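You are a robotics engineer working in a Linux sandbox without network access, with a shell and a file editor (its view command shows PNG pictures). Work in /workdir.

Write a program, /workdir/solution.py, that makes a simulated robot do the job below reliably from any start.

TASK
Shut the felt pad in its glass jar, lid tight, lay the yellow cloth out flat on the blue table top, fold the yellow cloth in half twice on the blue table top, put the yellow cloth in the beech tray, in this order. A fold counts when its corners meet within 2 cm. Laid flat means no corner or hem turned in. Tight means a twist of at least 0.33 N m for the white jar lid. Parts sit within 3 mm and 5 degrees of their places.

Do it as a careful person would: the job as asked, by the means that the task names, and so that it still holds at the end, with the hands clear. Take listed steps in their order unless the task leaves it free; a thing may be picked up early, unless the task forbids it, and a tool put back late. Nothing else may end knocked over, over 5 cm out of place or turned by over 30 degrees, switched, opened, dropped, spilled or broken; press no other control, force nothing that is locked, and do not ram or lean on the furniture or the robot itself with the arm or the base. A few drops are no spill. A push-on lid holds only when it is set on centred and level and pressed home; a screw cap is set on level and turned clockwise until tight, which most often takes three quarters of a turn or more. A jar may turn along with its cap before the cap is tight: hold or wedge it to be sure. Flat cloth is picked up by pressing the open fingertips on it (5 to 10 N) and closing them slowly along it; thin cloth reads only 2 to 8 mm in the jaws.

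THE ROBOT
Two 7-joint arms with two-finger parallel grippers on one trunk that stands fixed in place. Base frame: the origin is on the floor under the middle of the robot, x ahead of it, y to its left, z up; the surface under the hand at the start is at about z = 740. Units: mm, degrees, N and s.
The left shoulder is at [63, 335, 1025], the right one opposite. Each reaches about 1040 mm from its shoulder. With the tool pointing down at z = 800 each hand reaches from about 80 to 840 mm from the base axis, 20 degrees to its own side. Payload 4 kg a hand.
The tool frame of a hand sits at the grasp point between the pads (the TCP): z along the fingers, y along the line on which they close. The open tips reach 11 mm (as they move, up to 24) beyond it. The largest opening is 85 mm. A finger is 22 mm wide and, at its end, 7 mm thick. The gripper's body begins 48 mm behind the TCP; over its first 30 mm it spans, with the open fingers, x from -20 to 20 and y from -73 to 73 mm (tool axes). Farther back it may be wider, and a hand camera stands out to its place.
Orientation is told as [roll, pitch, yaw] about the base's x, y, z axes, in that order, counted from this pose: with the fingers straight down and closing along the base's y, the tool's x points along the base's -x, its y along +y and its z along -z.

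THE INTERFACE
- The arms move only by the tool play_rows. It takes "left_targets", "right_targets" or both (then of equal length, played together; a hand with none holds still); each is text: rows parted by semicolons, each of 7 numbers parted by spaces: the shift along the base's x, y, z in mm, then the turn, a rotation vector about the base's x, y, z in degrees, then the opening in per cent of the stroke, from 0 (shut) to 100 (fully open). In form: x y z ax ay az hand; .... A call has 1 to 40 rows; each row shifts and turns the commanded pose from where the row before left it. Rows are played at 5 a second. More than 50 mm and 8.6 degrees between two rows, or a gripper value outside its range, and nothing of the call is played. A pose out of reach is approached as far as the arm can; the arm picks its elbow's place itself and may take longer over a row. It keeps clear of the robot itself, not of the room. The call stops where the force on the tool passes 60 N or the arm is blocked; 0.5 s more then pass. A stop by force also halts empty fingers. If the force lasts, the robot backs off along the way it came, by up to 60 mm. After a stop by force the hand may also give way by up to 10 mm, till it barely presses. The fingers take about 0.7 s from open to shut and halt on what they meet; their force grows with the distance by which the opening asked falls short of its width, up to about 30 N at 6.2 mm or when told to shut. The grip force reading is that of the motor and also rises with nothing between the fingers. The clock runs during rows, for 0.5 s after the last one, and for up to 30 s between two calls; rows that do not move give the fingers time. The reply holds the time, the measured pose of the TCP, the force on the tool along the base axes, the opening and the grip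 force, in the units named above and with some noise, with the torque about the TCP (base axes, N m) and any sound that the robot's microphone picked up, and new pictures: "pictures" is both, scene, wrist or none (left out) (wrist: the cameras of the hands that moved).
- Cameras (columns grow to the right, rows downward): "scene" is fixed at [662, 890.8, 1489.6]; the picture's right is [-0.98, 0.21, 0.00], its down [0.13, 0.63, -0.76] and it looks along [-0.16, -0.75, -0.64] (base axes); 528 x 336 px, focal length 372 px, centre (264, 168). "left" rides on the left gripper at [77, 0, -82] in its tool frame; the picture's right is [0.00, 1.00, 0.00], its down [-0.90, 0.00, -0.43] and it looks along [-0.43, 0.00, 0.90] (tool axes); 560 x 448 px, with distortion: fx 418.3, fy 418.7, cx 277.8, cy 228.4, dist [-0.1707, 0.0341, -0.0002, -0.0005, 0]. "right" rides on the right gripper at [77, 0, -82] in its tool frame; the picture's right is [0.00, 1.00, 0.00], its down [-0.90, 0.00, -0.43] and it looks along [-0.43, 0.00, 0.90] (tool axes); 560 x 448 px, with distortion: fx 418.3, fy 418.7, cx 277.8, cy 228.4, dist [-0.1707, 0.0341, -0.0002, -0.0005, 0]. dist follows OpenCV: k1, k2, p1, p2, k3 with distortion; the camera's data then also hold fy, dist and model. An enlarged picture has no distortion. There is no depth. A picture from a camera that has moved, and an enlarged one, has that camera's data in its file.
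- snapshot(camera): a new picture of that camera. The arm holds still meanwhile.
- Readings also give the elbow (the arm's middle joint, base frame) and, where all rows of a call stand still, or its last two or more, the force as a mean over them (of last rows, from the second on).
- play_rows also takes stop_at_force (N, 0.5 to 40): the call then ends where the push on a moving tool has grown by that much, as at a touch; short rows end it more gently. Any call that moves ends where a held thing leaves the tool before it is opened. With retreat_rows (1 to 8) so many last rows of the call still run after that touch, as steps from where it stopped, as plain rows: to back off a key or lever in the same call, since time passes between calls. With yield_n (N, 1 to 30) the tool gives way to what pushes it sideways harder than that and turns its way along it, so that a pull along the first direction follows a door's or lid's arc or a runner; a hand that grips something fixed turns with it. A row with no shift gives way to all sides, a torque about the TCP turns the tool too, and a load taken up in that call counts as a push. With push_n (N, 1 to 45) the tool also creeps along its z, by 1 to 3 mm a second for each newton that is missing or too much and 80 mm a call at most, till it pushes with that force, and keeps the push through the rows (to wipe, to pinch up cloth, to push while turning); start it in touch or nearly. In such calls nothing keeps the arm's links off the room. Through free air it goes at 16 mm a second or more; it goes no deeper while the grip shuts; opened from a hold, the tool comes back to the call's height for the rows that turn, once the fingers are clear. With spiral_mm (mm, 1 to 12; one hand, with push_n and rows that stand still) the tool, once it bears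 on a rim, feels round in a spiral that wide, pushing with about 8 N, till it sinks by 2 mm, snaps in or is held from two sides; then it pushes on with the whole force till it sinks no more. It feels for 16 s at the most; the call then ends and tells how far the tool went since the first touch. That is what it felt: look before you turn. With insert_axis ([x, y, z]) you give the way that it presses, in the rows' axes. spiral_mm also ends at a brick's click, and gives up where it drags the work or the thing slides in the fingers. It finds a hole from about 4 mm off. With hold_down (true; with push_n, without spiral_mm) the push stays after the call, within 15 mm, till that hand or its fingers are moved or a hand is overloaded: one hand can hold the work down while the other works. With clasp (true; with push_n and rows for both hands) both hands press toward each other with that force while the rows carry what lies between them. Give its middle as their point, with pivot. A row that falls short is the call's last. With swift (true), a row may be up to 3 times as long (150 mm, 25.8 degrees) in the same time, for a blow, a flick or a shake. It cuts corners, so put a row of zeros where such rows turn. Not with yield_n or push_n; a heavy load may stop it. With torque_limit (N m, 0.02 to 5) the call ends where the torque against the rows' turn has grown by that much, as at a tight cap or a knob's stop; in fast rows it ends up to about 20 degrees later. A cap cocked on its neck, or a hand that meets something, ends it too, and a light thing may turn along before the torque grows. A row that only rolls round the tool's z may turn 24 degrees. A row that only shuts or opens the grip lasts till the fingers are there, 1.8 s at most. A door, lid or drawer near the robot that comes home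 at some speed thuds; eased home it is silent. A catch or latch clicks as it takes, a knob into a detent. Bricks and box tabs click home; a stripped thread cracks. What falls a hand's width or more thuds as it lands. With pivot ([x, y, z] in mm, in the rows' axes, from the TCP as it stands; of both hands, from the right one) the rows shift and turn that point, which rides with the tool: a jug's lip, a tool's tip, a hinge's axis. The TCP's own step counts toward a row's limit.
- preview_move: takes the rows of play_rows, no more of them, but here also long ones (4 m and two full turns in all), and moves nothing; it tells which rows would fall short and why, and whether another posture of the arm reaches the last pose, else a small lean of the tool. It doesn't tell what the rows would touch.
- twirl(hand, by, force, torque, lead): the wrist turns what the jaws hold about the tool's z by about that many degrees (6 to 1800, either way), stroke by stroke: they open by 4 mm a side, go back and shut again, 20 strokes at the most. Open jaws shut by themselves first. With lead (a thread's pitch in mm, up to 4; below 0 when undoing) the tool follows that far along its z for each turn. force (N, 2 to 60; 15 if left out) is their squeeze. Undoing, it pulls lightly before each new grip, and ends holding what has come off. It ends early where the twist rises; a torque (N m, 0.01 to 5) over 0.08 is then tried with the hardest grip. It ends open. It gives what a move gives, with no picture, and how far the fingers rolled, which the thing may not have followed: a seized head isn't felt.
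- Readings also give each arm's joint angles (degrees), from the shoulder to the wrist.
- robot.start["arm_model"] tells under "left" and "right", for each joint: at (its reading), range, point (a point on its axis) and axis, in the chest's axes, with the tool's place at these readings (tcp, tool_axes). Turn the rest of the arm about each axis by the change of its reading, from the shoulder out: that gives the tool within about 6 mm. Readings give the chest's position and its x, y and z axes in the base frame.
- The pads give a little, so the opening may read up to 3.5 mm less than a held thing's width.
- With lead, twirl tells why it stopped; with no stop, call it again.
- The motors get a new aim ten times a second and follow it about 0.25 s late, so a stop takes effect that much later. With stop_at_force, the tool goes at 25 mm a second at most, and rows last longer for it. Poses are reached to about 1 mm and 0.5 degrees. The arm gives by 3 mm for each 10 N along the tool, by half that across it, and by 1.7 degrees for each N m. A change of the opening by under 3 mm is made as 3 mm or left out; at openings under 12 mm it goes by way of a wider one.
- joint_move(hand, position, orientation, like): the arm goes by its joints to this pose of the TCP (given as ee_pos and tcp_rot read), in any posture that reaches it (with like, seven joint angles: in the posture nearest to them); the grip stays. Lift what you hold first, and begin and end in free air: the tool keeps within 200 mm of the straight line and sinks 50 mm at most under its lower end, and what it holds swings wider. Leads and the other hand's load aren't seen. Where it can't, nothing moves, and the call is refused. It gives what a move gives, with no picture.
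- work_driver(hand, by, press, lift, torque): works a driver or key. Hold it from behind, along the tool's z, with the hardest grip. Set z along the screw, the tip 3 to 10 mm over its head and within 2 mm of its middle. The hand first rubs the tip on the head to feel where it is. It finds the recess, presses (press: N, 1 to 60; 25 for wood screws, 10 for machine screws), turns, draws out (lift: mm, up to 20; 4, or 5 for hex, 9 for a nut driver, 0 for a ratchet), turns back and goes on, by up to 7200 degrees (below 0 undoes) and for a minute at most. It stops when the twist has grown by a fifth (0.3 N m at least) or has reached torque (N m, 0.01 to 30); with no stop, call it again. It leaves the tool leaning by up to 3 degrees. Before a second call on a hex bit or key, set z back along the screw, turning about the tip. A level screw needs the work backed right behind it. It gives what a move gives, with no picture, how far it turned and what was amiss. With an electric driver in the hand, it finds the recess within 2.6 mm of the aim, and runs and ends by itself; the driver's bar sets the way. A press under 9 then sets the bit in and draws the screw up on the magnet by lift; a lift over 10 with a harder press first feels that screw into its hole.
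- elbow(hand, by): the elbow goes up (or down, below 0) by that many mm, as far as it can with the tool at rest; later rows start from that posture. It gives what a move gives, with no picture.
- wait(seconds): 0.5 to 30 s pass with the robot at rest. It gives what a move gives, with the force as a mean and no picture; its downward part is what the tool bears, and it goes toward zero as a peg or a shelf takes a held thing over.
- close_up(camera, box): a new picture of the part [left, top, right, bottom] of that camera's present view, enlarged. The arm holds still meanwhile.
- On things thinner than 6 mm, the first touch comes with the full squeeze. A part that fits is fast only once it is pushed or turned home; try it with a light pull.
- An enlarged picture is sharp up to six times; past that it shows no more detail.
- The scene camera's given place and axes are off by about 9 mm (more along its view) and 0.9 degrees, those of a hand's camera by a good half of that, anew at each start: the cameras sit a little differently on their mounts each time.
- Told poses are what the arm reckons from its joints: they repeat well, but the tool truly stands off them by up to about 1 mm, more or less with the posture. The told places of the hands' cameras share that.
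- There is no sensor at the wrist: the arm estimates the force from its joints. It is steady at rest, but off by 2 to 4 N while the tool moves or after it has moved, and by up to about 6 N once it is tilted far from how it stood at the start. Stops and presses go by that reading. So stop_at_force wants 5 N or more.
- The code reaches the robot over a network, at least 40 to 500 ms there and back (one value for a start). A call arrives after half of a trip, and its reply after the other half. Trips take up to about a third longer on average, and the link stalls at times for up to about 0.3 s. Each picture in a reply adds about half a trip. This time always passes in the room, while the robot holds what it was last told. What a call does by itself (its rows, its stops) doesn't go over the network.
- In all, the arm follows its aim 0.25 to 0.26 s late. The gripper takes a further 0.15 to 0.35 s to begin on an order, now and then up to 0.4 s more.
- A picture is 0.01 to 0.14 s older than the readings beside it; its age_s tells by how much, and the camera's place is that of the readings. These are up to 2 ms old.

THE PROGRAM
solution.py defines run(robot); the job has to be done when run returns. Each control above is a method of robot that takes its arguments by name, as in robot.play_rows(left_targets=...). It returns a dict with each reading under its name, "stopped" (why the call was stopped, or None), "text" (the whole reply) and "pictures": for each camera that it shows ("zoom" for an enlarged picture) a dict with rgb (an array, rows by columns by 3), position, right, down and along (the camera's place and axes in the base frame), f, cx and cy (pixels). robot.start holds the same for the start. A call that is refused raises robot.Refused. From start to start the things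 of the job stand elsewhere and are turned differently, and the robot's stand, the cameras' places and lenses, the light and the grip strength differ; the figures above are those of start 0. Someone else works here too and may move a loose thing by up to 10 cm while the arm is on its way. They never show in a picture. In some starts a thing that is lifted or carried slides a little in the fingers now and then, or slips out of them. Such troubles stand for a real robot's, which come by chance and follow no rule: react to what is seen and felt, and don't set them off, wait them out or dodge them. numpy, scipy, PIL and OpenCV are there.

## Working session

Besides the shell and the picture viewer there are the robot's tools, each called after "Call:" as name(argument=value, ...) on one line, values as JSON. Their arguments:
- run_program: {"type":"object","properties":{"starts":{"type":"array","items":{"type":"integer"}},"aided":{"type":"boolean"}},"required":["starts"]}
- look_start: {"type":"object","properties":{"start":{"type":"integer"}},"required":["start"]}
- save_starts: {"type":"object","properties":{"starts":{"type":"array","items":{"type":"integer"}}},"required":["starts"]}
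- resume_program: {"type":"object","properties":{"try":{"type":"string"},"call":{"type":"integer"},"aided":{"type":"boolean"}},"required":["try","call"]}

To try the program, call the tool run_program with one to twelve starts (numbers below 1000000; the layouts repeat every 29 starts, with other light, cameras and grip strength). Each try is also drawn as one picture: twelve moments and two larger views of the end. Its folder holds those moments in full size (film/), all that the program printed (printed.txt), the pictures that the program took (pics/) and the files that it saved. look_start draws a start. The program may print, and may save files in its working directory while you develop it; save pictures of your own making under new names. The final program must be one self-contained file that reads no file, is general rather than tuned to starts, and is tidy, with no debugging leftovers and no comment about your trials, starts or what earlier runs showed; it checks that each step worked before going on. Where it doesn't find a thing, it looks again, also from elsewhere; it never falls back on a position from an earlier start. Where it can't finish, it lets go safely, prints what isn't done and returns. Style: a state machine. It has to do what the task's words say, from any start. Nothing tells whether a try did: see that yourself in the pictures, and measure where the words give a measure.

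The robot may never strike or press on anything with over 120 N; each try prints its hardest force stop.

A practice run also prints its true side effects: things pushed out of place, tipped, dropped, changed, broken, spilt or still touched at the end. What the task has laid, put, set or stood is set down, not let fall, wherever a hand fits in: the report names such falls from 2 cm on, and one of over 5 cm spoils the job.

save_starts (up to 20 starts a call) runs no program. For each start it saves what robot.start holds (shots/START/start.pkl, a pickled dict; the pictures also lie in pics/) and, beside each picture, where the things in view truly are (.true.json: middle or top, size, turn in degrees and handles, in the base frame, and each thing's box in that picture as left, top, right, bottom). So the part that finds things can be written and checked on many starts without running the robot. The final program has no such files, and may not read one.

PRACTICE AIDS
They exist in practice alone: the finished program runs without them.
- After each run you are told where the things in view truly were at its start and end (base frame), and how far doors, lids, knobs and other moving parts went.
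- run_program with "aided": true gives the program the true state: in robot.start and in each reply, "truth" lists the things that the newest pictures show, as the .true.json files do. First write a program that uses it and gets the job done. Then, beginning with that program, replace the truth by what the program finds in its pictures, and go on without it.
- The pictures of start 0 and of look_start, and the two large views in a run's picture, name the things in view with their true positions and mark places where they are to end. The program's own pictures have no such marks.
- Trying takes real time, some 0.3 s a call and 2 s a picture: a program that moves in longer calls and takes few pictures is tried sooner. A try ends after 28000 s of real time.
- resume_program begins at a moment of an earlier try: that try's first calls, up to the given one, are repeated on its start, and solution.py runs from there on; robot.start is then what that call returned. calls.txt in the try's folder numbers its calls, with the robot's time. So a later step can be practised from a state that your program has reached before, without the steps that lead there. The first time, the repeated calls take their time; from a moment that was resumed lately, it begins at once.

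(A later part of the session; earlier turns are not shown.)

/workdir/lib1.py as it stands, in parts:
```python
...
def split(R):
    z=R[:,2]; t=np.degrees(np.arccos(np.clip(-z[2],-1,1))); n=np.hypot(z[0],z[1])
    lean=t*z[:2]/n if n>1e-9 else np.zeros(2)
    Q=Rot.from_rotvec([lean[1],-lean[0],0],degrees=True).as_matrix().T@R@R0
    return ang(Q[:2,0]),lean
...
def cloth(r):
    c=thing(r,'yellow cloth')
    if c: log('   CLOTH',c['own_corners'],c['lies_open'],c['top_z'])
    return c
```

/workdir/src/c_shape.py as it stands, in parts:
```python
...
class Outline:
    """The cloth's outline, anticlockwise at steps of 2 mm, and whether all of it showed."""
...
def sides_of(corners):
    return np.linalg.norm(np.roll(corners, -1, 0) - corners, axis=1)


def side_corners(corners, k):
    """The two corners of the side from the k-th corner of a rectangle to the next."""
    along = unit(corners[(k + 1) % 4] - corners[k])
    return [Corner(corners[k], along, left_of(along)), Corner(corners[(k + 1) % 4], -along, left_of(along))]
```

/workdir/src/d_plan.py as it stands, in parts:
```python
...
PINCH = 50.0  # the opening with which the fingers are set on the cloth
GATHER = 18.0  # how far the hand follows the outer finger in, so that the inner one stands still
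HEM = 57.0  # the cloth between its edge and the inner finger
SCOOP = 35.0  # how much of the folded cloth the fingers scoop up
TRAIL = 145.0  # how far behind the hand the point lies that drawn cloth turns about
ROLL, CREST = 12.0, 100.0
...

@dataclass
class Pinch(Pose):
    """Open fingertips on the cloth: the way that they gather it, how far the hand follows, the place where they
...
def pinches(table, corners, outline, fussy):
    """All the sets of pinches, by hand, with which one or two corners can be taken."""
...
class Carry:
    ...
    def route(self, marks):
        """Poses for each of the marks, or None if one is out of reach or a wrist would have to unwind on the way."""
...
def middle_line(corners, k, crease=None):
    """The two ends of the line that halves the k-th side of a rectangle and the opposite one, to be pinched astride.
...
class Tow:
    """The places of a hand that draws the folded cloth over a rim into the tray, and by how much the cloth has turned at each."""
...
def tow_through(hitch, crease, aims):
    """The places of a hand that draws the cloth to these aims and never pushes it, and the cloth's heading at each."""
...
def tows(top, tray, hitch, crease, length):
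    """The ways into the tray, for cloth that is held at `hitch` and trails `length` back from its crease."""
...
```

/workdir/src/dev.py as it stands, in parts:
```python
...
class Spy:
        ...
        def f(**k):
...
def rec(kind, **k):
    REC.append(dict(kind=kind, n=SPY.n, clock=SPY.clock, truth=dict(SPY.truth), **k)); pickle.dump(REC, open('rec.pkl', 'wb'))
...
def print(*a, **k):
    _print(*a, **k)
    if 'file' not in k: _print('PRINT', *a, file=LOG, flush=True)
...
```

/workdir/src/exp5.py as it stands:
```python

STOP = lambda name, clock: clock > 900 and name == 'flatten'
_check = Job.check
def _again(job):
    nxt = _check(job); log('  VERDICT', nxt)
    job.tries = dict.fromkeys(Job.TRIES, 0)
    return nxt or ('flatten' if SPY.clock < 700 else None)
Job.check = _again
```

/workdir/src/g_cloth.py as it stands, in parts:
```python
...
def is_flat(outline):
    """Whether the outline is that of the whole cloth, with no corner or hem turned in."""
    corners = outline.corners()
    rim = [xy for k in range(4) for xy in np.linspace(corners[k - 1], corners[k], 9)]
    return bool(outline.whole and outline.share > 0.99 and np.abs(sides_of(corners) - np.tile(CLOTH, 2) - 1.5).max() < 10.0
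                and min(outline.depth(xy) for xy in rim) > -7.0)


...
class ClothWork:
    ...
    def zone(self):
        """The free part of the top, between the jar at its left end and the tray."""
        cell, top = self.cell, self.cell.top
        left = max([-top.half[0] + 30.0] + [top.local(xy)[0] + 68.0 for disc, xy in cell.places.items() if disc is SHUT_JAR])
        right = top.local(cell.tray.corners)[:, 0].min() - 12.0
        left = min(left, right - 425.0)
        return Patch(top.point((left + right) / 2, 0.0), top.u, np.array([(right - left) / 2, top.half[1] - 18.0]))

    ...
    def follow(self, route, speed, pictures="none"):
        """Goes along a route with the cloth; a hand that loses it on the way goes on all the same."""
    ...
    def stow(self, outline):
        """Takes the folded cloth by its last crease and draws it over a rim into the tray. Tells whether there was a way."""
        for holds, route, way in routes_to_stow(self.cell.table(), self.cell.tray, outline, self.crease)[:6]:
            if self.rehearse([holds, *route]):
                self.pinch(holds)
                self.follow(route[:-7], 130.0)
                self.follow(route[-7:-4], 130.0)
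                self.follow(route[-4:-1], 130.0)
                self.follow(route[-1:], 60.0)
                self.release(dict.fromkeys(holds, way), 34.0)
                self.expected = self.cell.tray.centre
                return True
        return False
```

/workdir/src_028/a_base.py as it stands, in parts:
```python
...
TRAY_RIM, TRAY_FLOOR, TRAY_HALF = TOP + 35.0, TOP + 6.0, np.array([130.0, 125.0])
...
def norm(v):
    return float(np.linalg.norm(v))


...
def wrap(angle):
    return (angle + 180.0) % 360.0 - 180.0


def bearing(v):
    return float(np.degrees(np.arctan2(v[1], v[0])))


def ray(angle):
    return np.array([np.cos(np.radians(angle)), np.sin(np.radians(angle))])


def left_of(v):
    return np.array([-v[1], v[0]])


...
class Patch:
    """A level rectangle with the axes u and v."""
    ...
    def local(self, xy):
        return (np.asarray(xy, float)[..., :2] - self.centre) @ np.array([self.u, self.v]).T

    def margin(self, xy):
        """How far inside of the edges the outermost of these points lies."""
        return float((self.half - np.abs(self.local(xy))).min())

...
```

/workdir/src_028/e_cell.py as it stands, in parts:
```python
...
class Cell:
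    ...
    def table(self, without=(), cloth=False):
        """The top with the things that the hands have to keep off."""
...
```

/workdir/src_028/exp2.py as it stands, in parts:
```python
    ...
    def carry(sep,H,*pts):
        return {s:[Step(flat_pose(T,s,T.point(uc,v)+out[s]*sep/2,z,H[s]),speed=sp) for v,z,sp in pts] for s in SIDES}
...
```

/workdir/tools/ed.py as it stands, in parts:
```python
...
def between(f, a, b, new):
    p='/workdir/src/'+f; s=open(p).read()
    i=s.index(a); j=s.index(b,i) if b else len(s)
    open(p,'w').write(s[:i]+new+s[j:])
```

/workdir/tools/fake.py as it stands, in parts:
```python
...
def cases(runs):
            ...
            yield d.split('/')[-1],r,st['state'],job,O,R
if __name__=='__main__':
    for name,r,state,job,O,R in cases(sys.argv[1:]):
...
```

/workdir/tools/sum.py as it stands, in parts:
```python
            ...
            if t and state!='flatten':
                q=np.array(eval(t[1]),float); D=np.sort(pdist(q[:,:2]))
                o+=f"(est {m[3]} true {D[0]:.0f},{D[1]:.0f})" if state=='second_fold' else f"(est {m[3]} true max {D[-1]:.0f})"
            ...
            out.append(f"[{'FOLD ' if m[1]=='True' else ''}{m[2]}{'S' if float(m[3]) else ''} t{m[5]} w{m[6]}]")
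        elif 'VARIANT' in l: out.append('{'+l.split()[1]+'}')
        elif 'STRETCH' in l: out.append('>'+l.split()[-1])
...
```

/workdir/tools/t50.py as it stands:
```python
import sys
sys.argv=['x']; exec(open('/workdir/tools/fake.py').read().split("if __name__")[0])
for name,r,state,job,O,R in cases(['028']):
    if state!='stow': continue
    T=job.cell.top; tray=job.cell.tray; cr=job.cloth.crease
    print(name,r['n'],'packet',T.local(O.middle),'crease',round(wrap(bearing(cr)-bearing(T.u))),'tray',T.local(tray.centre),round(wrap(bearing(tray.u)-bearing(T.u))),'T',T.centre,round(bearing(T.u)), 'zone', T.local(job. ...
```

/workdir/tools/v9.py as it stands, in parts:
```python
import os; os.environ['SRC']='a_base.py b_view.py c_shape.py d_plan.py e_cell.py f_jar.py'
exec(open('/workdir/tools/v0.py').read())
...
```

```bash
cd /workdir && cat > /tmp/e1.py <<'E'
import sys
sys.path.insert(0,'/workdir/tools'); from ed import *
sub('d_plan.py','@dataclass\nclass Plan:','@dataclass(eq=False)\nclass Plan:')
E
python /tmp/e1.py; tools/b.sh dev.py exp5.py; python tools/t50.py | awk '{print $1,$2,$(NF-1)}'; time python tools/fake.py 028 > /tmp/f.txt;  cut -c1-130 /tmp/f.txt | grep -v "flatten 0.[0-8]" | sed 's/\[ *[0-9]*\. .*//'
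```

```text
2046 solution.py
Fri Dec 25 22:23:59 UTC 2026
028_start11 287 6
028_start12 217 13
028_start14 331 0
028_start17 336 3
028_start2 270 7
028_start3 412 7
028_start6 240 5
028_start6 406 6
028_start9 237 9
028_start1 126 flatten 0.98 -> flatten ['315/378 c44 w90'] 2.6s 
028_start1 149 flatten 0.96 -> flatten ['326/378 c65 w-90'] 0.4s 
028_start1 171 flatten 1.01 -> second_fold ['331/0 c13 w90'] 2.8s 
028_start1 190 second_fold 0.51 -> stow ['166/0 c61 w0'] 3.4s 
028_start1 324 flatten 0.99 -> flatten ['345/378 c13 w90'] 0.4s 
028_start1 346 flatten 0.95 -> flatten ['350/378 c54 w-90'] 0.4s 
028_start1 369 flatten 1.02 -> flatten ['352/378 c11 w90'] 0.4s 
028_start11 178 flatten 0.99 -> flatten ['349/378 c95 w0'] 1.3s 
028_start11 201 flatten 0.99 -> flatten ['336/378 c64 w-180'] 1.2s 
028_start11 223 flatten 1.00 -> flatten ['348/378 c83 w0'] 1.3s 
028_start11 246 flatten 1.00 -> second_fold ['352/0 c73 w90'] 1.9s 
028_start11 265 second_fold 0.50 -> stow ['153/0 c80 w0'] 1.8s 
028_start11 287 stow 0.25 -> check [] 0.7s 
028_start11 306 check 0.27 -> None [] 0.0s None
028_start12 154 flatten 0.97 -> flatten ['334/378 c76 w-90'] 1.8s 
028_start12 177 flatten 1.00 -> second_fold ['330/0 c17 w90'] 3.1s 
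028_start12 196 second_fold 0.50 -> stow ['165/0 c69 w90'] 3.7s 
028_start12 217 stow 0.26 -> check [] 1.1s 
028_start12 392 flatten 0.97 -> flatten ['318/378 c105 w90'] 1.2s 
028_start14 197 flatten 0.98 -> flatten ['347/378 c115 w90'] 3.6s 
028_start14 222 flatten 0.97 -> flatten ['340/378 c75 w-90'] 3.8s 
028_start14 245 flatten 1.00 -> flatten ['305/378 c125 w90'] 3.4s 
028_start14 269 flatten 0.92 -> flatten ['351/378 c74 w-90'] 0.4s 
028_start14 291 flatten 1.00 -> second_fold ['354/0 c17 w90'] 2.2s 
028_start14 310 second_fold 0.51 -> stow ['155/0 c82 w22'] 3.8s 
028_start14 331 stow 0.26 -> flatten [] 0.0s None
028_start17 251 flatten 0.96 -> flatten ['346/378 c66 w-90'] 0.4s 
028_start17 273 flatten 0.98 -> flatten ['353/378 c48 w90'] 1.0s 
028_start17 296 flatten 1.00 -> second_fold ['354/0 c10 w90'] 1.4s 
028_start17 315 second_fold 0.51 -> stow ['155/0 c65 w0'] 2.8s 
028_start17 336 stow 0.30 -> check [] 0.3s 
028_start19 201 flatten 0.98 -> flatten ['305/378 c0 w90'] 1.6s 
028_start19 224 flatten 0.99 -> flatten ['343/378 c28 w-90'] 0.3s 
028_start19 246 flatten 0.97 -> flatten ['327/378 c0 w90'] 1.5s 
028_start19 269 flatten 0.98 -> flatten ['344/378 c28 w-90'] 0.3s 
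028_start19 291 flatten 0.93 -> flatten ['350/378 c0 w90'] 0.3s 
028_start19 307 flatten 0.90 -> flatten ['348/378 c1 w90'] 0.4s 
028_start19 351 flatten 0.93 -> flatten ['348/378 c0 w90'] 0.4s 
028_start19 373 flatten 0.94 -> flatten ['349/378 c28 w-90'] 0.3s 
028_start2 158 flatten 0.97 -> flatten ['299/378 c115 w90'] 4.3s 
028_start2 183 flatten 0.98 -> flatten ['328/378 c76 w-90'] 1.5s 
028_start2 206 flatten 1.02 -> flatten ['305/378 c117 w90'] 4.1s 
028_start2 230 flatten 1.01 -> second_fold ['333/0 c17 w90'] 2.7s 
028_start2 249 second_fold 0.50 -> stow ['164/0 c69 w90'] 3.8s 
028_start2 270 stow 0.26 -> check [] 1.1s 
028_start2 400 flatten 0.97 -> flatten ['326/378 c98 w90'] 4.6s 
028_start22 213 flatten 0.90 -> flatten ['327/378 c154 w-180'] 2.3s 
028_start22 237 flatten 1.00 -> second_fold ['330/0 c135 w90'] 2.4s 
028_start22 256 second_fold 0.53 -> stow ['175/0 c98 w0'] 1.4s 
028_start3 158 flatten 1.01 -> second_fold ['330/0 c17 w90'] 2.6s 
028_start3 177 second_fold 0.51 -> stow ['165/0 c94 w90'] 3.2s 
028_start3 349 flatten 0.98 -> flatten ['350/378 c73 w-90'] 2.0s 
028_start3 372 flatten 1.01 -> second_fold ['351/0 c17 w90'] 2.6s 
028_start3 391 second_fold 0.51 -> stow ['154/0 c97 w90'] 3.3s 
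028_start3 412 stow 0.30 -> check [] 1.2s 
028_start5 164 flatten 0.98 -> flatten ['349/378 c48 w-90'] 0.3s 
028_start5 187 flatten 0.90 -> flatten ['352/378 c12 w90'] 0.6s 
028_start5 209 flatten 0.97 -> flatten ['350/378 c48 w-90'] 0.3s 
028_start5 231 flatten 0.99 -> flatten ['351/378 c10 w90'] 0.6s 
028_start5 298 flatten 0.99 -> flatten ['318/378 c18 w90'] 0.8s 
028_start5 320 flatten 0.97 -> flatten ['328/378 c59 w-90'] 1.0s 
028_start5 358 flatten 0.93 -> flatten ['312/378 c18 w90'] 0.8s 
028_start5 380 flatten 1.00 -> flatten ['328/378 c59 w-90'] 0.3s 
028_start6 132 flatten 0.94 -> flatten ['320/378 c56 w90'] 1.9s 
028_start6 200 flatten 1.01 -> second_fold ['332/0 c13 w90'] 2.1s 
028_start6 219 second_fold 0.51 -> stow ['163/0 c61 w0'] 2.8s 
028_start6 240 stow 0.30 -> check [] 1.0s 
028_start6 321 flatten 1.00 -> flatten ['329/378 c34 w90'] 2.5s 
028_start6 344 flatten 0.98 -> flatten ['346/378 c56 w-90'] 0.3s 
028_start6 366 flatten 1.00 -> second_fold ['351/0 c13 w90'] 2.8s 
028_start6 385 second_fold 0.50 -> stow ['154/0 c60 w0'] 2.7s 
028_start6 406 stow 0.30 -> check [] 1.2s 
028_start9 32 free_things 0.27 -> search ['0/0 c9 w90'] 0.1s 
028_start9 175 flatten 0.97 -> flatten ['353/378 c1 w90'] 0.3s 
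028_start9 197 flatten 1.01 -> second_fold ['353/0 c8 w90'] 1.7s 
028_start9 216 second_fold 0.50 -> stow ['155/0 c84 w22'] 3.5s 
028_start9 237 stow 0.26 -> check [] 0.8s 
028_start9 256 check 0.26 -> None [] 0.0s None
real	5m10.408s
user	5m4.755s
sys	0m5.779s
```

```bash
cd /workdir && cat > tools/t51.py <<'E'
import sys
sys.argv=['x']; exec(open('/workdir/tools/fake.py').read().split("if __name__")[0])
for name,r,state,job,O,R in cases(['028_start14']):
    if state!='stow': continue
    T=job.cell.table(); tray=job.cell.tray; crease=job.cloth.crease
    corners=O.corners()
    k = min(range(4), key=lambda k: side_corners(corners, k)[0].inward @ crease)
    ends, length = side_corners(corners, k), sides_of(corners)[[k - 1, k - 3]].mean()
    middle = replace(ends[0], point=(ends[0].point + ends[1].point) / 2, inset=0.0, outer=SCOOP - PINCH, exact=True, roll=ROLL)
    for holds in pinches(T, [middle], O, 1.0):
        (side, hold), = holds.items()
        print(side, hold.heading, hold.cost, T.local(hold.point), [round(t.cost) for t in tows(T,tray,hold.point,-hold.closing,length)])
    way=-tray.v; rim=tray.centre-way*127.5; print(T.local(rim))
    for lead in (70,140):
        p,h=tow_through(hold.point,-hold.closing,[hold.point-hold.closing*lead,rim-way*20,rim]); print(np.column_stack([T.local(p),h-bearing(T.u)]))
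E
python tools/t51.py
```

```text
left -86.2561386301771 17.9013542625203 [-0.7  4.7] []
left -266.25613863017713 17.9013542625203 [-0.7  4.7] []
right -86.2561386301771 37.67338531437113 [-0.7  4.7] []
right -266.25613863017713 35.16937012476757 [-0.7  4.7] []
[169.6  21.2]
[[ -2.9  39.6  93.7]
 [ -5.2  74.6  93.7]
 [ 35.5  80.8  78.3]
 [ 78.5  75.7  62.1]
 [106.5  63.9  50.5]
 [132.2  46.2  38.6]
 [154.6  22.7  26.3]
 [157.8  17.4  23.8]
 [155.2  25.2  27.1]
 [159.6  18.1  23.8]
 [156.4  27.5  27.7]
 [162.3  18.3  23.4]
 [158.3  30.2  28.3]
 [166.2  18.3  22.8]
 [161.2  34.   29.2]
 [171.8  18.3  21.8]
 [165.4  39.5  30.3]
 [180.4  18.3  20.4]
 [172.3  47.9  32.1]
 [194.5  18.6  18.2]
 [184.3  62.2  34.9]
 [202.   40.9  24.3]
 [192.7  67.7  35.1]]
[[ -2.9  39.6  93.7]
 [ -5.2  74.6  93.7]
 [ -7.4 109.5  93.7]
 [ -9.7 144.4  93.7]
 [ 30.4 150.5  78.5]
 [ 74.6 145.5  61.9]
 [108.4 131.   48. ]
 [140.3 107.1  33. ]
 [167.6  72.1  16.5]
 [177.9  46.    5.8]
 [185.2   7.5  -9. ]
 [194.2  43.7   5.1]
 [198.6  18.6  -4.7]
 [198.8  -5.9 -14.1]
 [207.8  20.1  -3.6]
 [208.5  -8.9 -14.7]
 [219.4  21.7  -2.3]
 [221.  -13.2 -15.5]
 [234.7  23.4  -0.8]
 [237.8 -19.  -16.7]
 [249.7  10.7  -4.6]
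 [255.3  43.6   8.1]
 [263.5   8.4  -5.5]]
```

```bash
cd /workdir && cat > /tmp/e1.py <<'E'
import sys
sys.path.insert(0,'/workdir/tools'); from ed import *
between('d_plan.py','def tow_through(','def routes_to_stow','''def tow_to(goal, way, hitch, crease, lead, ahead):
    """The places of a hand that draws the cloth, never pushing it, to arrive along `way`, and the cloth's heading at each.
    It goes `lead` steps straight on, and then aims at the line of arrival, so many mm `ahead`."""
    places, headings = [hitch], [bearing(crease)]
    while (goal - places[-1]) @ way > 1.0 and len(places) < 24:
        aim = goal - way * max(0.0, (goal - places[-1]) @ way - ahead)
        off = np.clip(wrap(bearing(aim - places[-1]) - headings[-1]), -85.0, 85.0) * (len(places) > lead)
        step = ray(headings[-1] + off) * min(40.0, norm(goal - places[-1]))
        places.append(places[-1] + step)
        headings.append(headings[-1] + wrap(bearing(step + ray(headings[-1]) * TRAIL) - headings[-1]))
    return np.array(places[1:]), np.array(headings[1:])


def tows(top, tray, hitch, crease, length):
    """The ways into the tray, for cloth that is held at `hitch` and trails `length` back from its crease."""
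    for way in (tray.u, tray.v, -tray.u, -tray.v):
        rim, goal = tray.centre - way * TRAY_HALF.mean(), tray.centre + way * (length / 2 - SCOOP + 5.0)
        if (rim - hitch) @ way < 20.0 or way @ top.u < 0.6:
            continue
        for lead, ahead in itertools.product(range(5), (50.0, 100.0, 200.0)):
            places, headings = tow_to(goal, way, hitch, crease, lead, ahead)
            over = int(np.argmax((places - rim) @ way > 0.0))
            skew, aside = abs(wrap(headings[over] - bearing(way))), abs((places[over] - rim) @ left_of(way))
            turns = headings - bearing(crease)
            if norm(places[-1] - goal) < 1.0 and skew < 30.0 and aside < 20.0 and top.margin(places) > 40.0:
                yield Tow(places, turns, 0.4 * np.abs(np.diff(turns, prepend=0.0)).sum() + skew + aside + 0.5 * len(places))


''')
E
python /tmp/e1.py; tools/b.sh dev.py exp5.py; python tools/t50.py | awk '{print $1,$2,$(NF-1)}'; python tools/t51.py 2>&1 | head -4
cat > tools/t52.py <<'E'
import sys
A=sys.argv[1:]
sys.argv=['x']; exec(open('/workdir/tools/fake.py').read().split("if __name__")[0])
for name,r,state,job,O,R in cases(A):
    if not (state in('stow','second_fold') or O.share>0.99): continue
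    t=time.time(); P=[]; f=job.cloth.lay_down; job.cloth.lay_down=lambda p:(P.append(p),f(p)); job.cloth.look=lambda *a:O; job.cell.look_at_tray=lambda:0
    if state=='flatten' and not is_flat(O): continue
    try: nxt=getattr(job,state)()
    except Trouble as e: nxt='TROUBLE '+str(e)
    T=job.cell.top
    print(name,r['n'],state,f'{O.share:.2f}','->',nxt,[f'{p.carry.span:.0f}/{p.lay.span:.0f} c{p.cost:.0f} t{p.carry.turn:.0f} w{wrap(bearing(p.lane.way)-bearing(T.u)):.0f} e{T.local(p.lane.edge).round()} drag{norm(p.lane.edge-p.lane.start):.0f}' for p in P],f'{time.time()-t:.1f}s')
E
python tools/t52.py 028
```

```text
2046 solution.py
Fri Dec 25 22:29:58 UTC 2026
028_start11 287 5
028_start12 217 14
028_start14 331 16
028_start17 336 10
028_start2 270 8
028_start3 412 6
028_start6 240 5
028_start6 406 7
028_start9 237 12
left -86.2561386301771 17.9013542625203 [-0.7  4.7] [64, 65, 67, 60, 69, 82, 64]
left -266.25613863017713 17.9013542625203 [-0.7  4.7] [64, 65, 67, 60, 69, 82, 64]
right -86.2561386301771 37.67338531437113 [-0.7  4.7] [64, 65, 67, 60, 69, 82, 64]
right -266.25613863017713 35.16937012476757 [-0.7  4.7] [64, 65, 67, 60, 69, 82, 64]
028_start1 171 flatten 1.01 -> second_fold ['331/0 c13 t-0 w90 e[-116. -156.] drag103'] 2.5s
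028_start1 190 second_fold 0.51 -> stow ['166/0 c60 t0 w0 e[-225. -125.] drag90'] 3.4s
028_start1 324 flatten 0.99 -> flatten ['345/378 c13 t-2 w90 e[ -75. -219.] drag40'] 0.4s
028_start1 369 flatten 1.02 -> flatten ['352/378 c11 t0 w90 e[ -75. -219.] drag40'] 0.3s
028_start11 246 flatten 1.00 -> second_fold ['352/0 c73 t-89 w90 e[-143. -214.] drag40'] 1.7s
028_start11 265 second_fold 0.50 -> stow ['153/0 c79 t3 w0 e[-249. -127.] drag90'] 1.9s
028_start11 287 stow 0.25 -> check [] 0.6s
028_start12 177 flatten 1.00 -> second_fold ['330/0 c17 t-0 w90 e[-131. -218.] drag40'] 2.9s
028_start12 196 second_fold 0.50 -> stow ['165/0 c70 t91 w90 e[ -14. -154.] drag105'] 4.0s
028_start12 217 stow 0.26 -> check [] 1.0s
028_start14 291 flatten 1.00 -> second_fold ['354/0 c17 t-2 w90 e[-126. -214.] drag40'] 2.1s
028_start14 310 second_fold 0.51 -> stow ['155/0 c82 t22 w22 e[-225.  -58.] drag90'] 3.8s
028_start14 331 stow 0.26 -> check [] 0.9s
028_start17 296 flatten 1.00 -> second_fold ['354/0 c10 t-0 w90 e[-168. -153.] drag105'] 1.3s
028_start17 315 second_fold 0.51 -> stow ['155/0 c65 t0 w0 e[-173.  -65.] drag90'] 3.0s
028_start17 336 stow 0.30 -> check [] 0.7s
028_start2 230 flatten 1.01 -> second_fold ['333/0 c17 t0 w90 e[-127. -214.] drag40'] 2.7s
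028_start2 249 second_fold 0.50 -> stow ['164/0 c69 t90 w90 e[ -70. -151.] drag103'] 4.0s
028_start2 270 stow 0.26 -> check [] 1.0s
028_start22 237 flatten 1.00 -> second_fold ['330/0 c135 t-90 w90 e[-175. -212.] drag40'] 2.4s
028_start22 256 second_fold 0.53 -> stow ['175/0 c97 t3 w0 e[-219. -114.] drag90'] 1.5s
028_start3 158 flatten 1.01 -> second_fold ['330/0 c17 t-0 w90 e[-165. -215.] drag40'] 2.8s
028_start3 177 second_fold 0.51 -> stow ['165/0 c93 t90 w90 e[-116. -152.] drag103'] 3.8s
028_start3 372 flatten 1.01 -> second_fold ['351/0 c17 t-0 w90 e[-159. -215.] drag40'] 2.9s
028_start3 391 second_fold 0.51 -> stow ['154/0 c96 t-90 w90 e[-114. -155.] drag100'] 4.1s
028_start3 412 stow 0.30 -> check [] 1.2s
028_start6 200 flatten 1.01 -> second_fold ['332/0 c13 t-0 w90 e[-129. -159.] drag105'] 2.3s
028_start6 219 second_fold 0.51 -> stow ['163/0 c60 t-0 w0 e[-241. -132.] drag90'] 3.3s
028_start6 240 stow 0.30 -> check [] 1.1s
028_start6 366 flatten 1.00 -> second_fold ['351/0 c13 t-1 w90 e[-126. -156.] drag108'] 2.8s
028_start6 385 second_fold 0.50 -> stow ['154/0 c60 t0 w0 e[-242. -136.] drag90'] 3.1s
028_start6 406 stow 0.30 -> check [] 1.2s
028_start9 197 flatten 1.01 -> second_fold ['353/0 c8 t-0 w90 e[-134.  -88.] drag166'] 1.7s
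028_start9 216 second_fold 0.50 -> stow ['155/0 c81 t23 w22 e[-228.  -19.] drag90'] 3.8s
028_start9 237 stow 0.26 -> check [] 1.0s
```

```bash
cd /workdir && cat > tools/t53.py <<'E'
import sys
sys.argv=['x']; exec(open('/workdir/tools/fake.py').read().split("if __name__")[0])
for name,r,state,job,O,R in cases(['028_start1']):
    if state!='flatten' or not is_flat(O): continue
    T=job.cell.table(); print(r['n'],T.margin(O.points),T.local(O.corners()).round().tolist(),T.half,T.centre, T.local(job.cell.tray.corners).round().tolist(), [T.local(x) for x in job.cell.places.values()])
    for k in (0,1): print([ {s:round(h.cost) for s,h in hs.items()} for hs in pinches(T,middle_line(O.corners(),k),O,1.0)])
E
python tools/t53.py
```

```text
171 13.0 [[-297.0, 149.0], [-300.0, -224.0], [56.0, -223.0], [53.0, 150.0]] [500.3 236.9] [647.2 -82.2] [[415.0, -216.0], [411.0, 44.0], [161.0, 40.0], [165.0, -220.0]] [array([-448.5, -165.4])]
[{'left': 0, 'right': 0}, {'left': 0, 'right': 0}, {'left': 0, 'right': 0}, {'left': 0, 'right': 0}]
[{'left': 8, 'right': 16}, {'left': 8, 'right': 16}, {'left': 8, 'right': 16}, {'left': 8, 'right': 16}, {'left': 12, 'right': 8}, {'left': 12, 'right': 8}, {'left': 12, 'right': 8}, {'left': 12, 'right': 8}]
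324 -4.578646419833234 [[61.0, 118.0], [-307.0, 107.0], [-302.0, -242.0], [72.0, -234.0]] [500.3 236.9] [647.2 -82.2] [[419.0, -210.0], [415.0, 50.0], [165.0, 47.0], [169.0, -213.0]] [array([-448.5, -165.4])]
[{'left': 8, 'right': 4}, {'left': 8, 'right': 4}, {'left': 8, 'right': 4}, {'left': 8, 'right': 4}, {'left': 8, 'right': 12}, {'left': 8, 'right': 12}, {'left': 8, 'right': 12}, {'left': 8, 'right': 12}]
[{'left': 0, 'right': 0}, {'left': 0, 'right': 0}, {'left': 0, 'right': 0}, {'left': 0, 'right': 0}]
369 -0.5710218642080918 [[78.0, 119.0], [-297.0, 124.0], [-305.0, -231.0], [73.0, -238.0]] [500.3 236.9] [647.2 -82.2] [[419.0, -210.0], [415.0, 50.0], [165.0, 47.0], [169.0, -213.0]] [array([-448.5, -165.4])]
[{'left': 8, 'right': 4}, {'left': 8, 'right': 4}, {'left': 8, 'right': 4}, {'left': 8, 'right': 4}, {'left': 4, 'right': 12}, {'left': 4, 'right': 12}, {'left': 4, 'right': 12}, {'left': 4, 'right': 12}]
[{'left': 0, 'right': 0}, {'left': 0, 'right': 0}, {'left': 0, 'right': 0}, {'left': 0, 'right': 0}]
```

```bash
cd /workdir && cat > tools/t54.py <<'E'
import sys,glob,pickle,os
A=sys.argv[1:]
sys.argv=['x']; exec(open('/workdir/tools/fake.py').read().split("if __name__")[0])
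for d in sorted(sum([glob.glob(f'/workdir/runs/{a}*') for a in A],[])):
    R=pickle.load(open(d+'/rec.pkl','rb'))
    for p,l in zip(R,R[1:]):
        if p['kind']=='plan' and l['kind']=='look':
            O=Outline(l['points']); T=Patch(*l['top'])
            if (O.share>0.95 and p['lay'][0]>50) or p['fold']:
                s=(O.points-p['edge'])@p['way']; c=(O.points-p['edge'])@left_of(p['way'])
                print(d[-12:],p['n'],'fold' if p['fold'] else 'lay ',f"w{wrap(bearing(p['way'])-bearing(T.u)):.0f} share {O.share:.2f} along {s.min():.0f} {s.max():.0f} across {(c.min()+c.max())/2:.0f} margin {T.margin(O.points):.0f}")
E
python tools/t54.py 028
```

```text
s/028_start1 107 lay  w-90 share 0.98 along 14 390 across 0 margin 9
s/028_start1 130 lay  w90 share 0.96 along 17 379 across 4 margin 35
s/028_start1 152 lay  w-90 share 1.01 along 12 387 across -7 margin 13
s/028_start1 174 fold w90 share 0.51 along -9 181 across 1 margin 72
s/028_start1 193 fold w90 share 0.33 along -69 182 across 20 margin 14
s/028_start1 305 lay  w-90 share 0.99 along 11 370 across -6 margin -5
s/028_start1 327 lay  w90 share 0.95 along -1 359 across 3 margin 17
s/028_start1 349 lay  w-90 share 1.02 along 4 366 across 0 margin -1
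/028_start11 159 lay  w90 share 0.99 along -3 356 across 22 margin 15
/028_start11 181 lay  w0 share 0.99 along 13 365 across -18 margin -4
/028_start11 204 lay  w-180 share 1.00 along 39 393 across 18 margin -1
/028_start11 226 lay  w0 share 1.00 along 14 369 across -5 margin 12
/028_start11 249 fold w90 share 0.50 along -5 193 across 4 margin 13
/028_start11 268 fold w90 share 0.25 along -2 193 across 5 margin 16
/028_start12 135 lay  w90 share 0.97 along 17 389 across -4 margin 35
/028_start12 158 lay  w-90 share 1.00 along 20 397 across 12 margin 2
/028_start12 180 fold w90 share 0.50 along -8 183 across -2 margin 10
/028_start12 199 fold w90 share 0.26 along -7 175 across -4 margin 76
/028_start12 373 lay  w-90 share 0.97 along 28 383 across -6 margin 16
/028_start14 178 lay  w-90 share 0.98 along 20 395 across 6 margin 0
/028_start14 202 lay  w90 share 0.97 along -22 341 across 7 margin -4
/028_start14 226 lay  w-90 share 1.00 along 1 358 across 9 margin 22
/028_start14 272 lay  w-90 share 1.00 along 9 365 across 1 margin 15
/028_start14 294 fold w90 share 0.51 along -13 169 across 2 margin 5
/028_start14 313 fold w90 share 0.26 along -7 193 across -7 margin 71
/028_start17 232 lay  w90 share 0.96 along 4 361 across 9 margin 22
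/028_start17 254 lay  w-90 share 0.98 along 1 359 across -14 margin 25
/028_start17 276 lay  w90 share 1.00 along 12 365 across -8 margin 30
/028_start17 299 fold w90 share 0.51 along -14 168 across -3 margin 69
/028_start17 318 fold w90 share 0.30 along -50 187 across 11 margin 30
/028_start19 182 lay  w-90 share 0.98 along 10 365 across -17 margin 2
/028_start19 205 lay  w90 share 0.99 along 35 395 across -25 margin 31
/028_start19 227 lay  w-90 share 0.97 along 8 358 across 5 margin 8
/028_start19 250 lay  w90 share 0.98 along 38 391 across -18 margin 34
s/028_start2 139 lay  w-90 share 0.97 along 13 388 across -1 margin 7
s/028_start2 163 lay  w90 share 0.98 along 7 383 across -2 margin 25
s/028_start2 187 lay  w-90 share 1.02 along 13 393 across -9 margin 2
s/028_start2 211 lay  w90 share 1.01 along 5 382 across -8 margin 23
s/028_start2 233 fold w90 share 0.50 along -9 182 across -0 margin 9
s/028_start2 252 fold w90 share 0.26 along -8 184 across -15 margin 73
s/028_start2 381 lay  w-90 share 0.97 along 33 385 across -5 margin 10
/028_start22 218 lay  w-180 share 1.00 along 19 393 across 2 margin 25
/028_start22 240 fold w90 share 0.53 along -3 209 across 5 margin 15
/028_start22 261 fold w0 share 0.31 along -34 174 across 18 margin 10
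s/028_start3 139 lay  w-90 share 1.01 along 16 393 across -3 margin 2
s/028_start3 161 fold w90 share 0.51 along -12 180 across 0 margin 67
s/028_start3 180 fold w90 share 0.30 along -60 177 across 18 margin 21
s/028_start3 330 lay  w90 share 0.98 along 0 354 across 18 margin 18
s/028_start3 353 lay  w-90 share 1.01 along 5 363 across 3 margin 18
s/028_start3 375 fold w90 share 0.51 along -10 170 across 1 margin 71
s/028_start3 394 fold w90 share 0.30 along -60 185 across -21 margin 19
s/028_start5 145 lay  w90 share 0.98 along 7 367 across 6 margin 45
s/028_start5 190 lay  w90 share 0.97 along 3 356 across 13 margin 56
s/028_start5 212 lay  w-90 share 0.99 along 7 366 across -13 margin 1
s/028_start5 279 lay  w-90 share 0.99 along 26 400 across -3 margin 1
s/028_start5 301 lay  w90 share 0.97 along 12 397 across -0 margin 30
s/028_start5 361 lay  w90 share 1.00 along 11 395 across 6 margin 32
s/028_start6 181 lay  w-90 share 1.01 along 10 387 across -0 margin 19
s/028_start6 203 fold w90 share 0.51 along -4 185 across -5 margin 79
s/028_start6 222 fold w90 share 0.30 along -45 205 across -13 margin 40
s/028_start6 302 lay  w-90 share 1.00 along -3 349 across 3 margin 22
s/028_start6 325 lay  w90 share 0.98 along 31 394 across 17 margin 49
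s/028_start6 347 lay  w-90 share 1.00 along -4 354 across -1 margin 16
s/028_start6 369 fold w90 share 0.50 along -8 171 across 0 margin 78
s/028_start6 388 fold w90 share 0.30 along -56 192 across -22 margin 27
s/028_start9 156 lay  w-90 share 0.97 along 46 405 across -18 margin -9
s/028_start9 178 lay  w90 share 1.01 along 3 358 across -1 margin 48
s/028_start9 200 fold w90 share 0.50 along -12 171 across 1 margin 132
s/028_start9 219 fold w90 share 0.26 along -7 187 across -8 margin 131
```

```bash
cd /workdir && cat > /tmp/e1.py <<'E'
import sys
sys.path.insert(0,'/workdir/tools'); from ed import *
sub('d_plan.py','HEM = 57.0','HEM = 66.0')
sub('g_cloth.py','top.half[1] - 18.0]))','top.half[1] - 22.0]))')
sub('g_cloth.py','''                self.follow(route[:-7], 130.0)
                self.follow(route[-7:-4], 130.0)
                self.follow(route[-4:-1], 130.0)
''','''                self.follow(route[:-1], 130.0)
''')
s=open('/workdir/tools/sum.py').read()
s=s.replace("        elif 'VARIANT' in l","        elif 'STOW' in l: out.append('[STOW '+' '.join(re.findall(r\"'(right|left)'\",l))+' '+' '.join(re.findall(r\"', (-?\\d+)\",l))+']')\n        elif 'VERDICT' in l: out.append('=='+l.split()[-1]+'==')\n        elif 'VARIANT' in l")
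s=s.replace("D=np.sort(pdist(q[:,:2]))","D=np.sort(pdist(q))")
open('/workdir/tools/sum.py','w').write(s)
E
python /tmp/e1.py; tools/b.sh dev.py exp5.py; python tools/t52.py 028_start1 028_start11 028_start22; cp -r src src_043
```

```text
2044 solution.py
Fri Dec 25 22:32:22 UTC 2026
028_start1 171 flatten 1.01 -> second_fold ['331/0 c13 t-0 w90 e[-116. -154.] drag105'] 2.4s
028_start1 190 second_fold 0.51 -> stow ['166/0 c59 t0 w0 e[-225. -121.] drag90'] 2.9s
028_start1 324 flatten 0.99 -> flatten ['345/378 c12 t-2 w90 e[ -75. -215.] drag44'] 0.9s
028_start1 369 flatten 1.02 -> flatten ['352/378 c10 t0 w90 e[ -75. -215.] drag44'] 0.9s
028_start11 246 flatten 1.00 -> second_fold ['352/0 c78 t-89 w90 e[-143. -210.] drag44'] 1.8s
028_start11 265 second_fold 0.50 -> stow ['153/0 c81 t3 w0 e[-249. -123.] drag90'] 1.9s
028_start11 287 stow 0.25 -> check [] 0.6s
028_start22 237 flatten 1.00 -> second_fold ['330/0 c136 t-90 w90 e[-175. -208.] drag44'] 2.3s
028_start22 256 second_fold 0.53 -> stow ['175/0 c100 t3 w0 e[-177. -110.] drag90'] 1.5s
```

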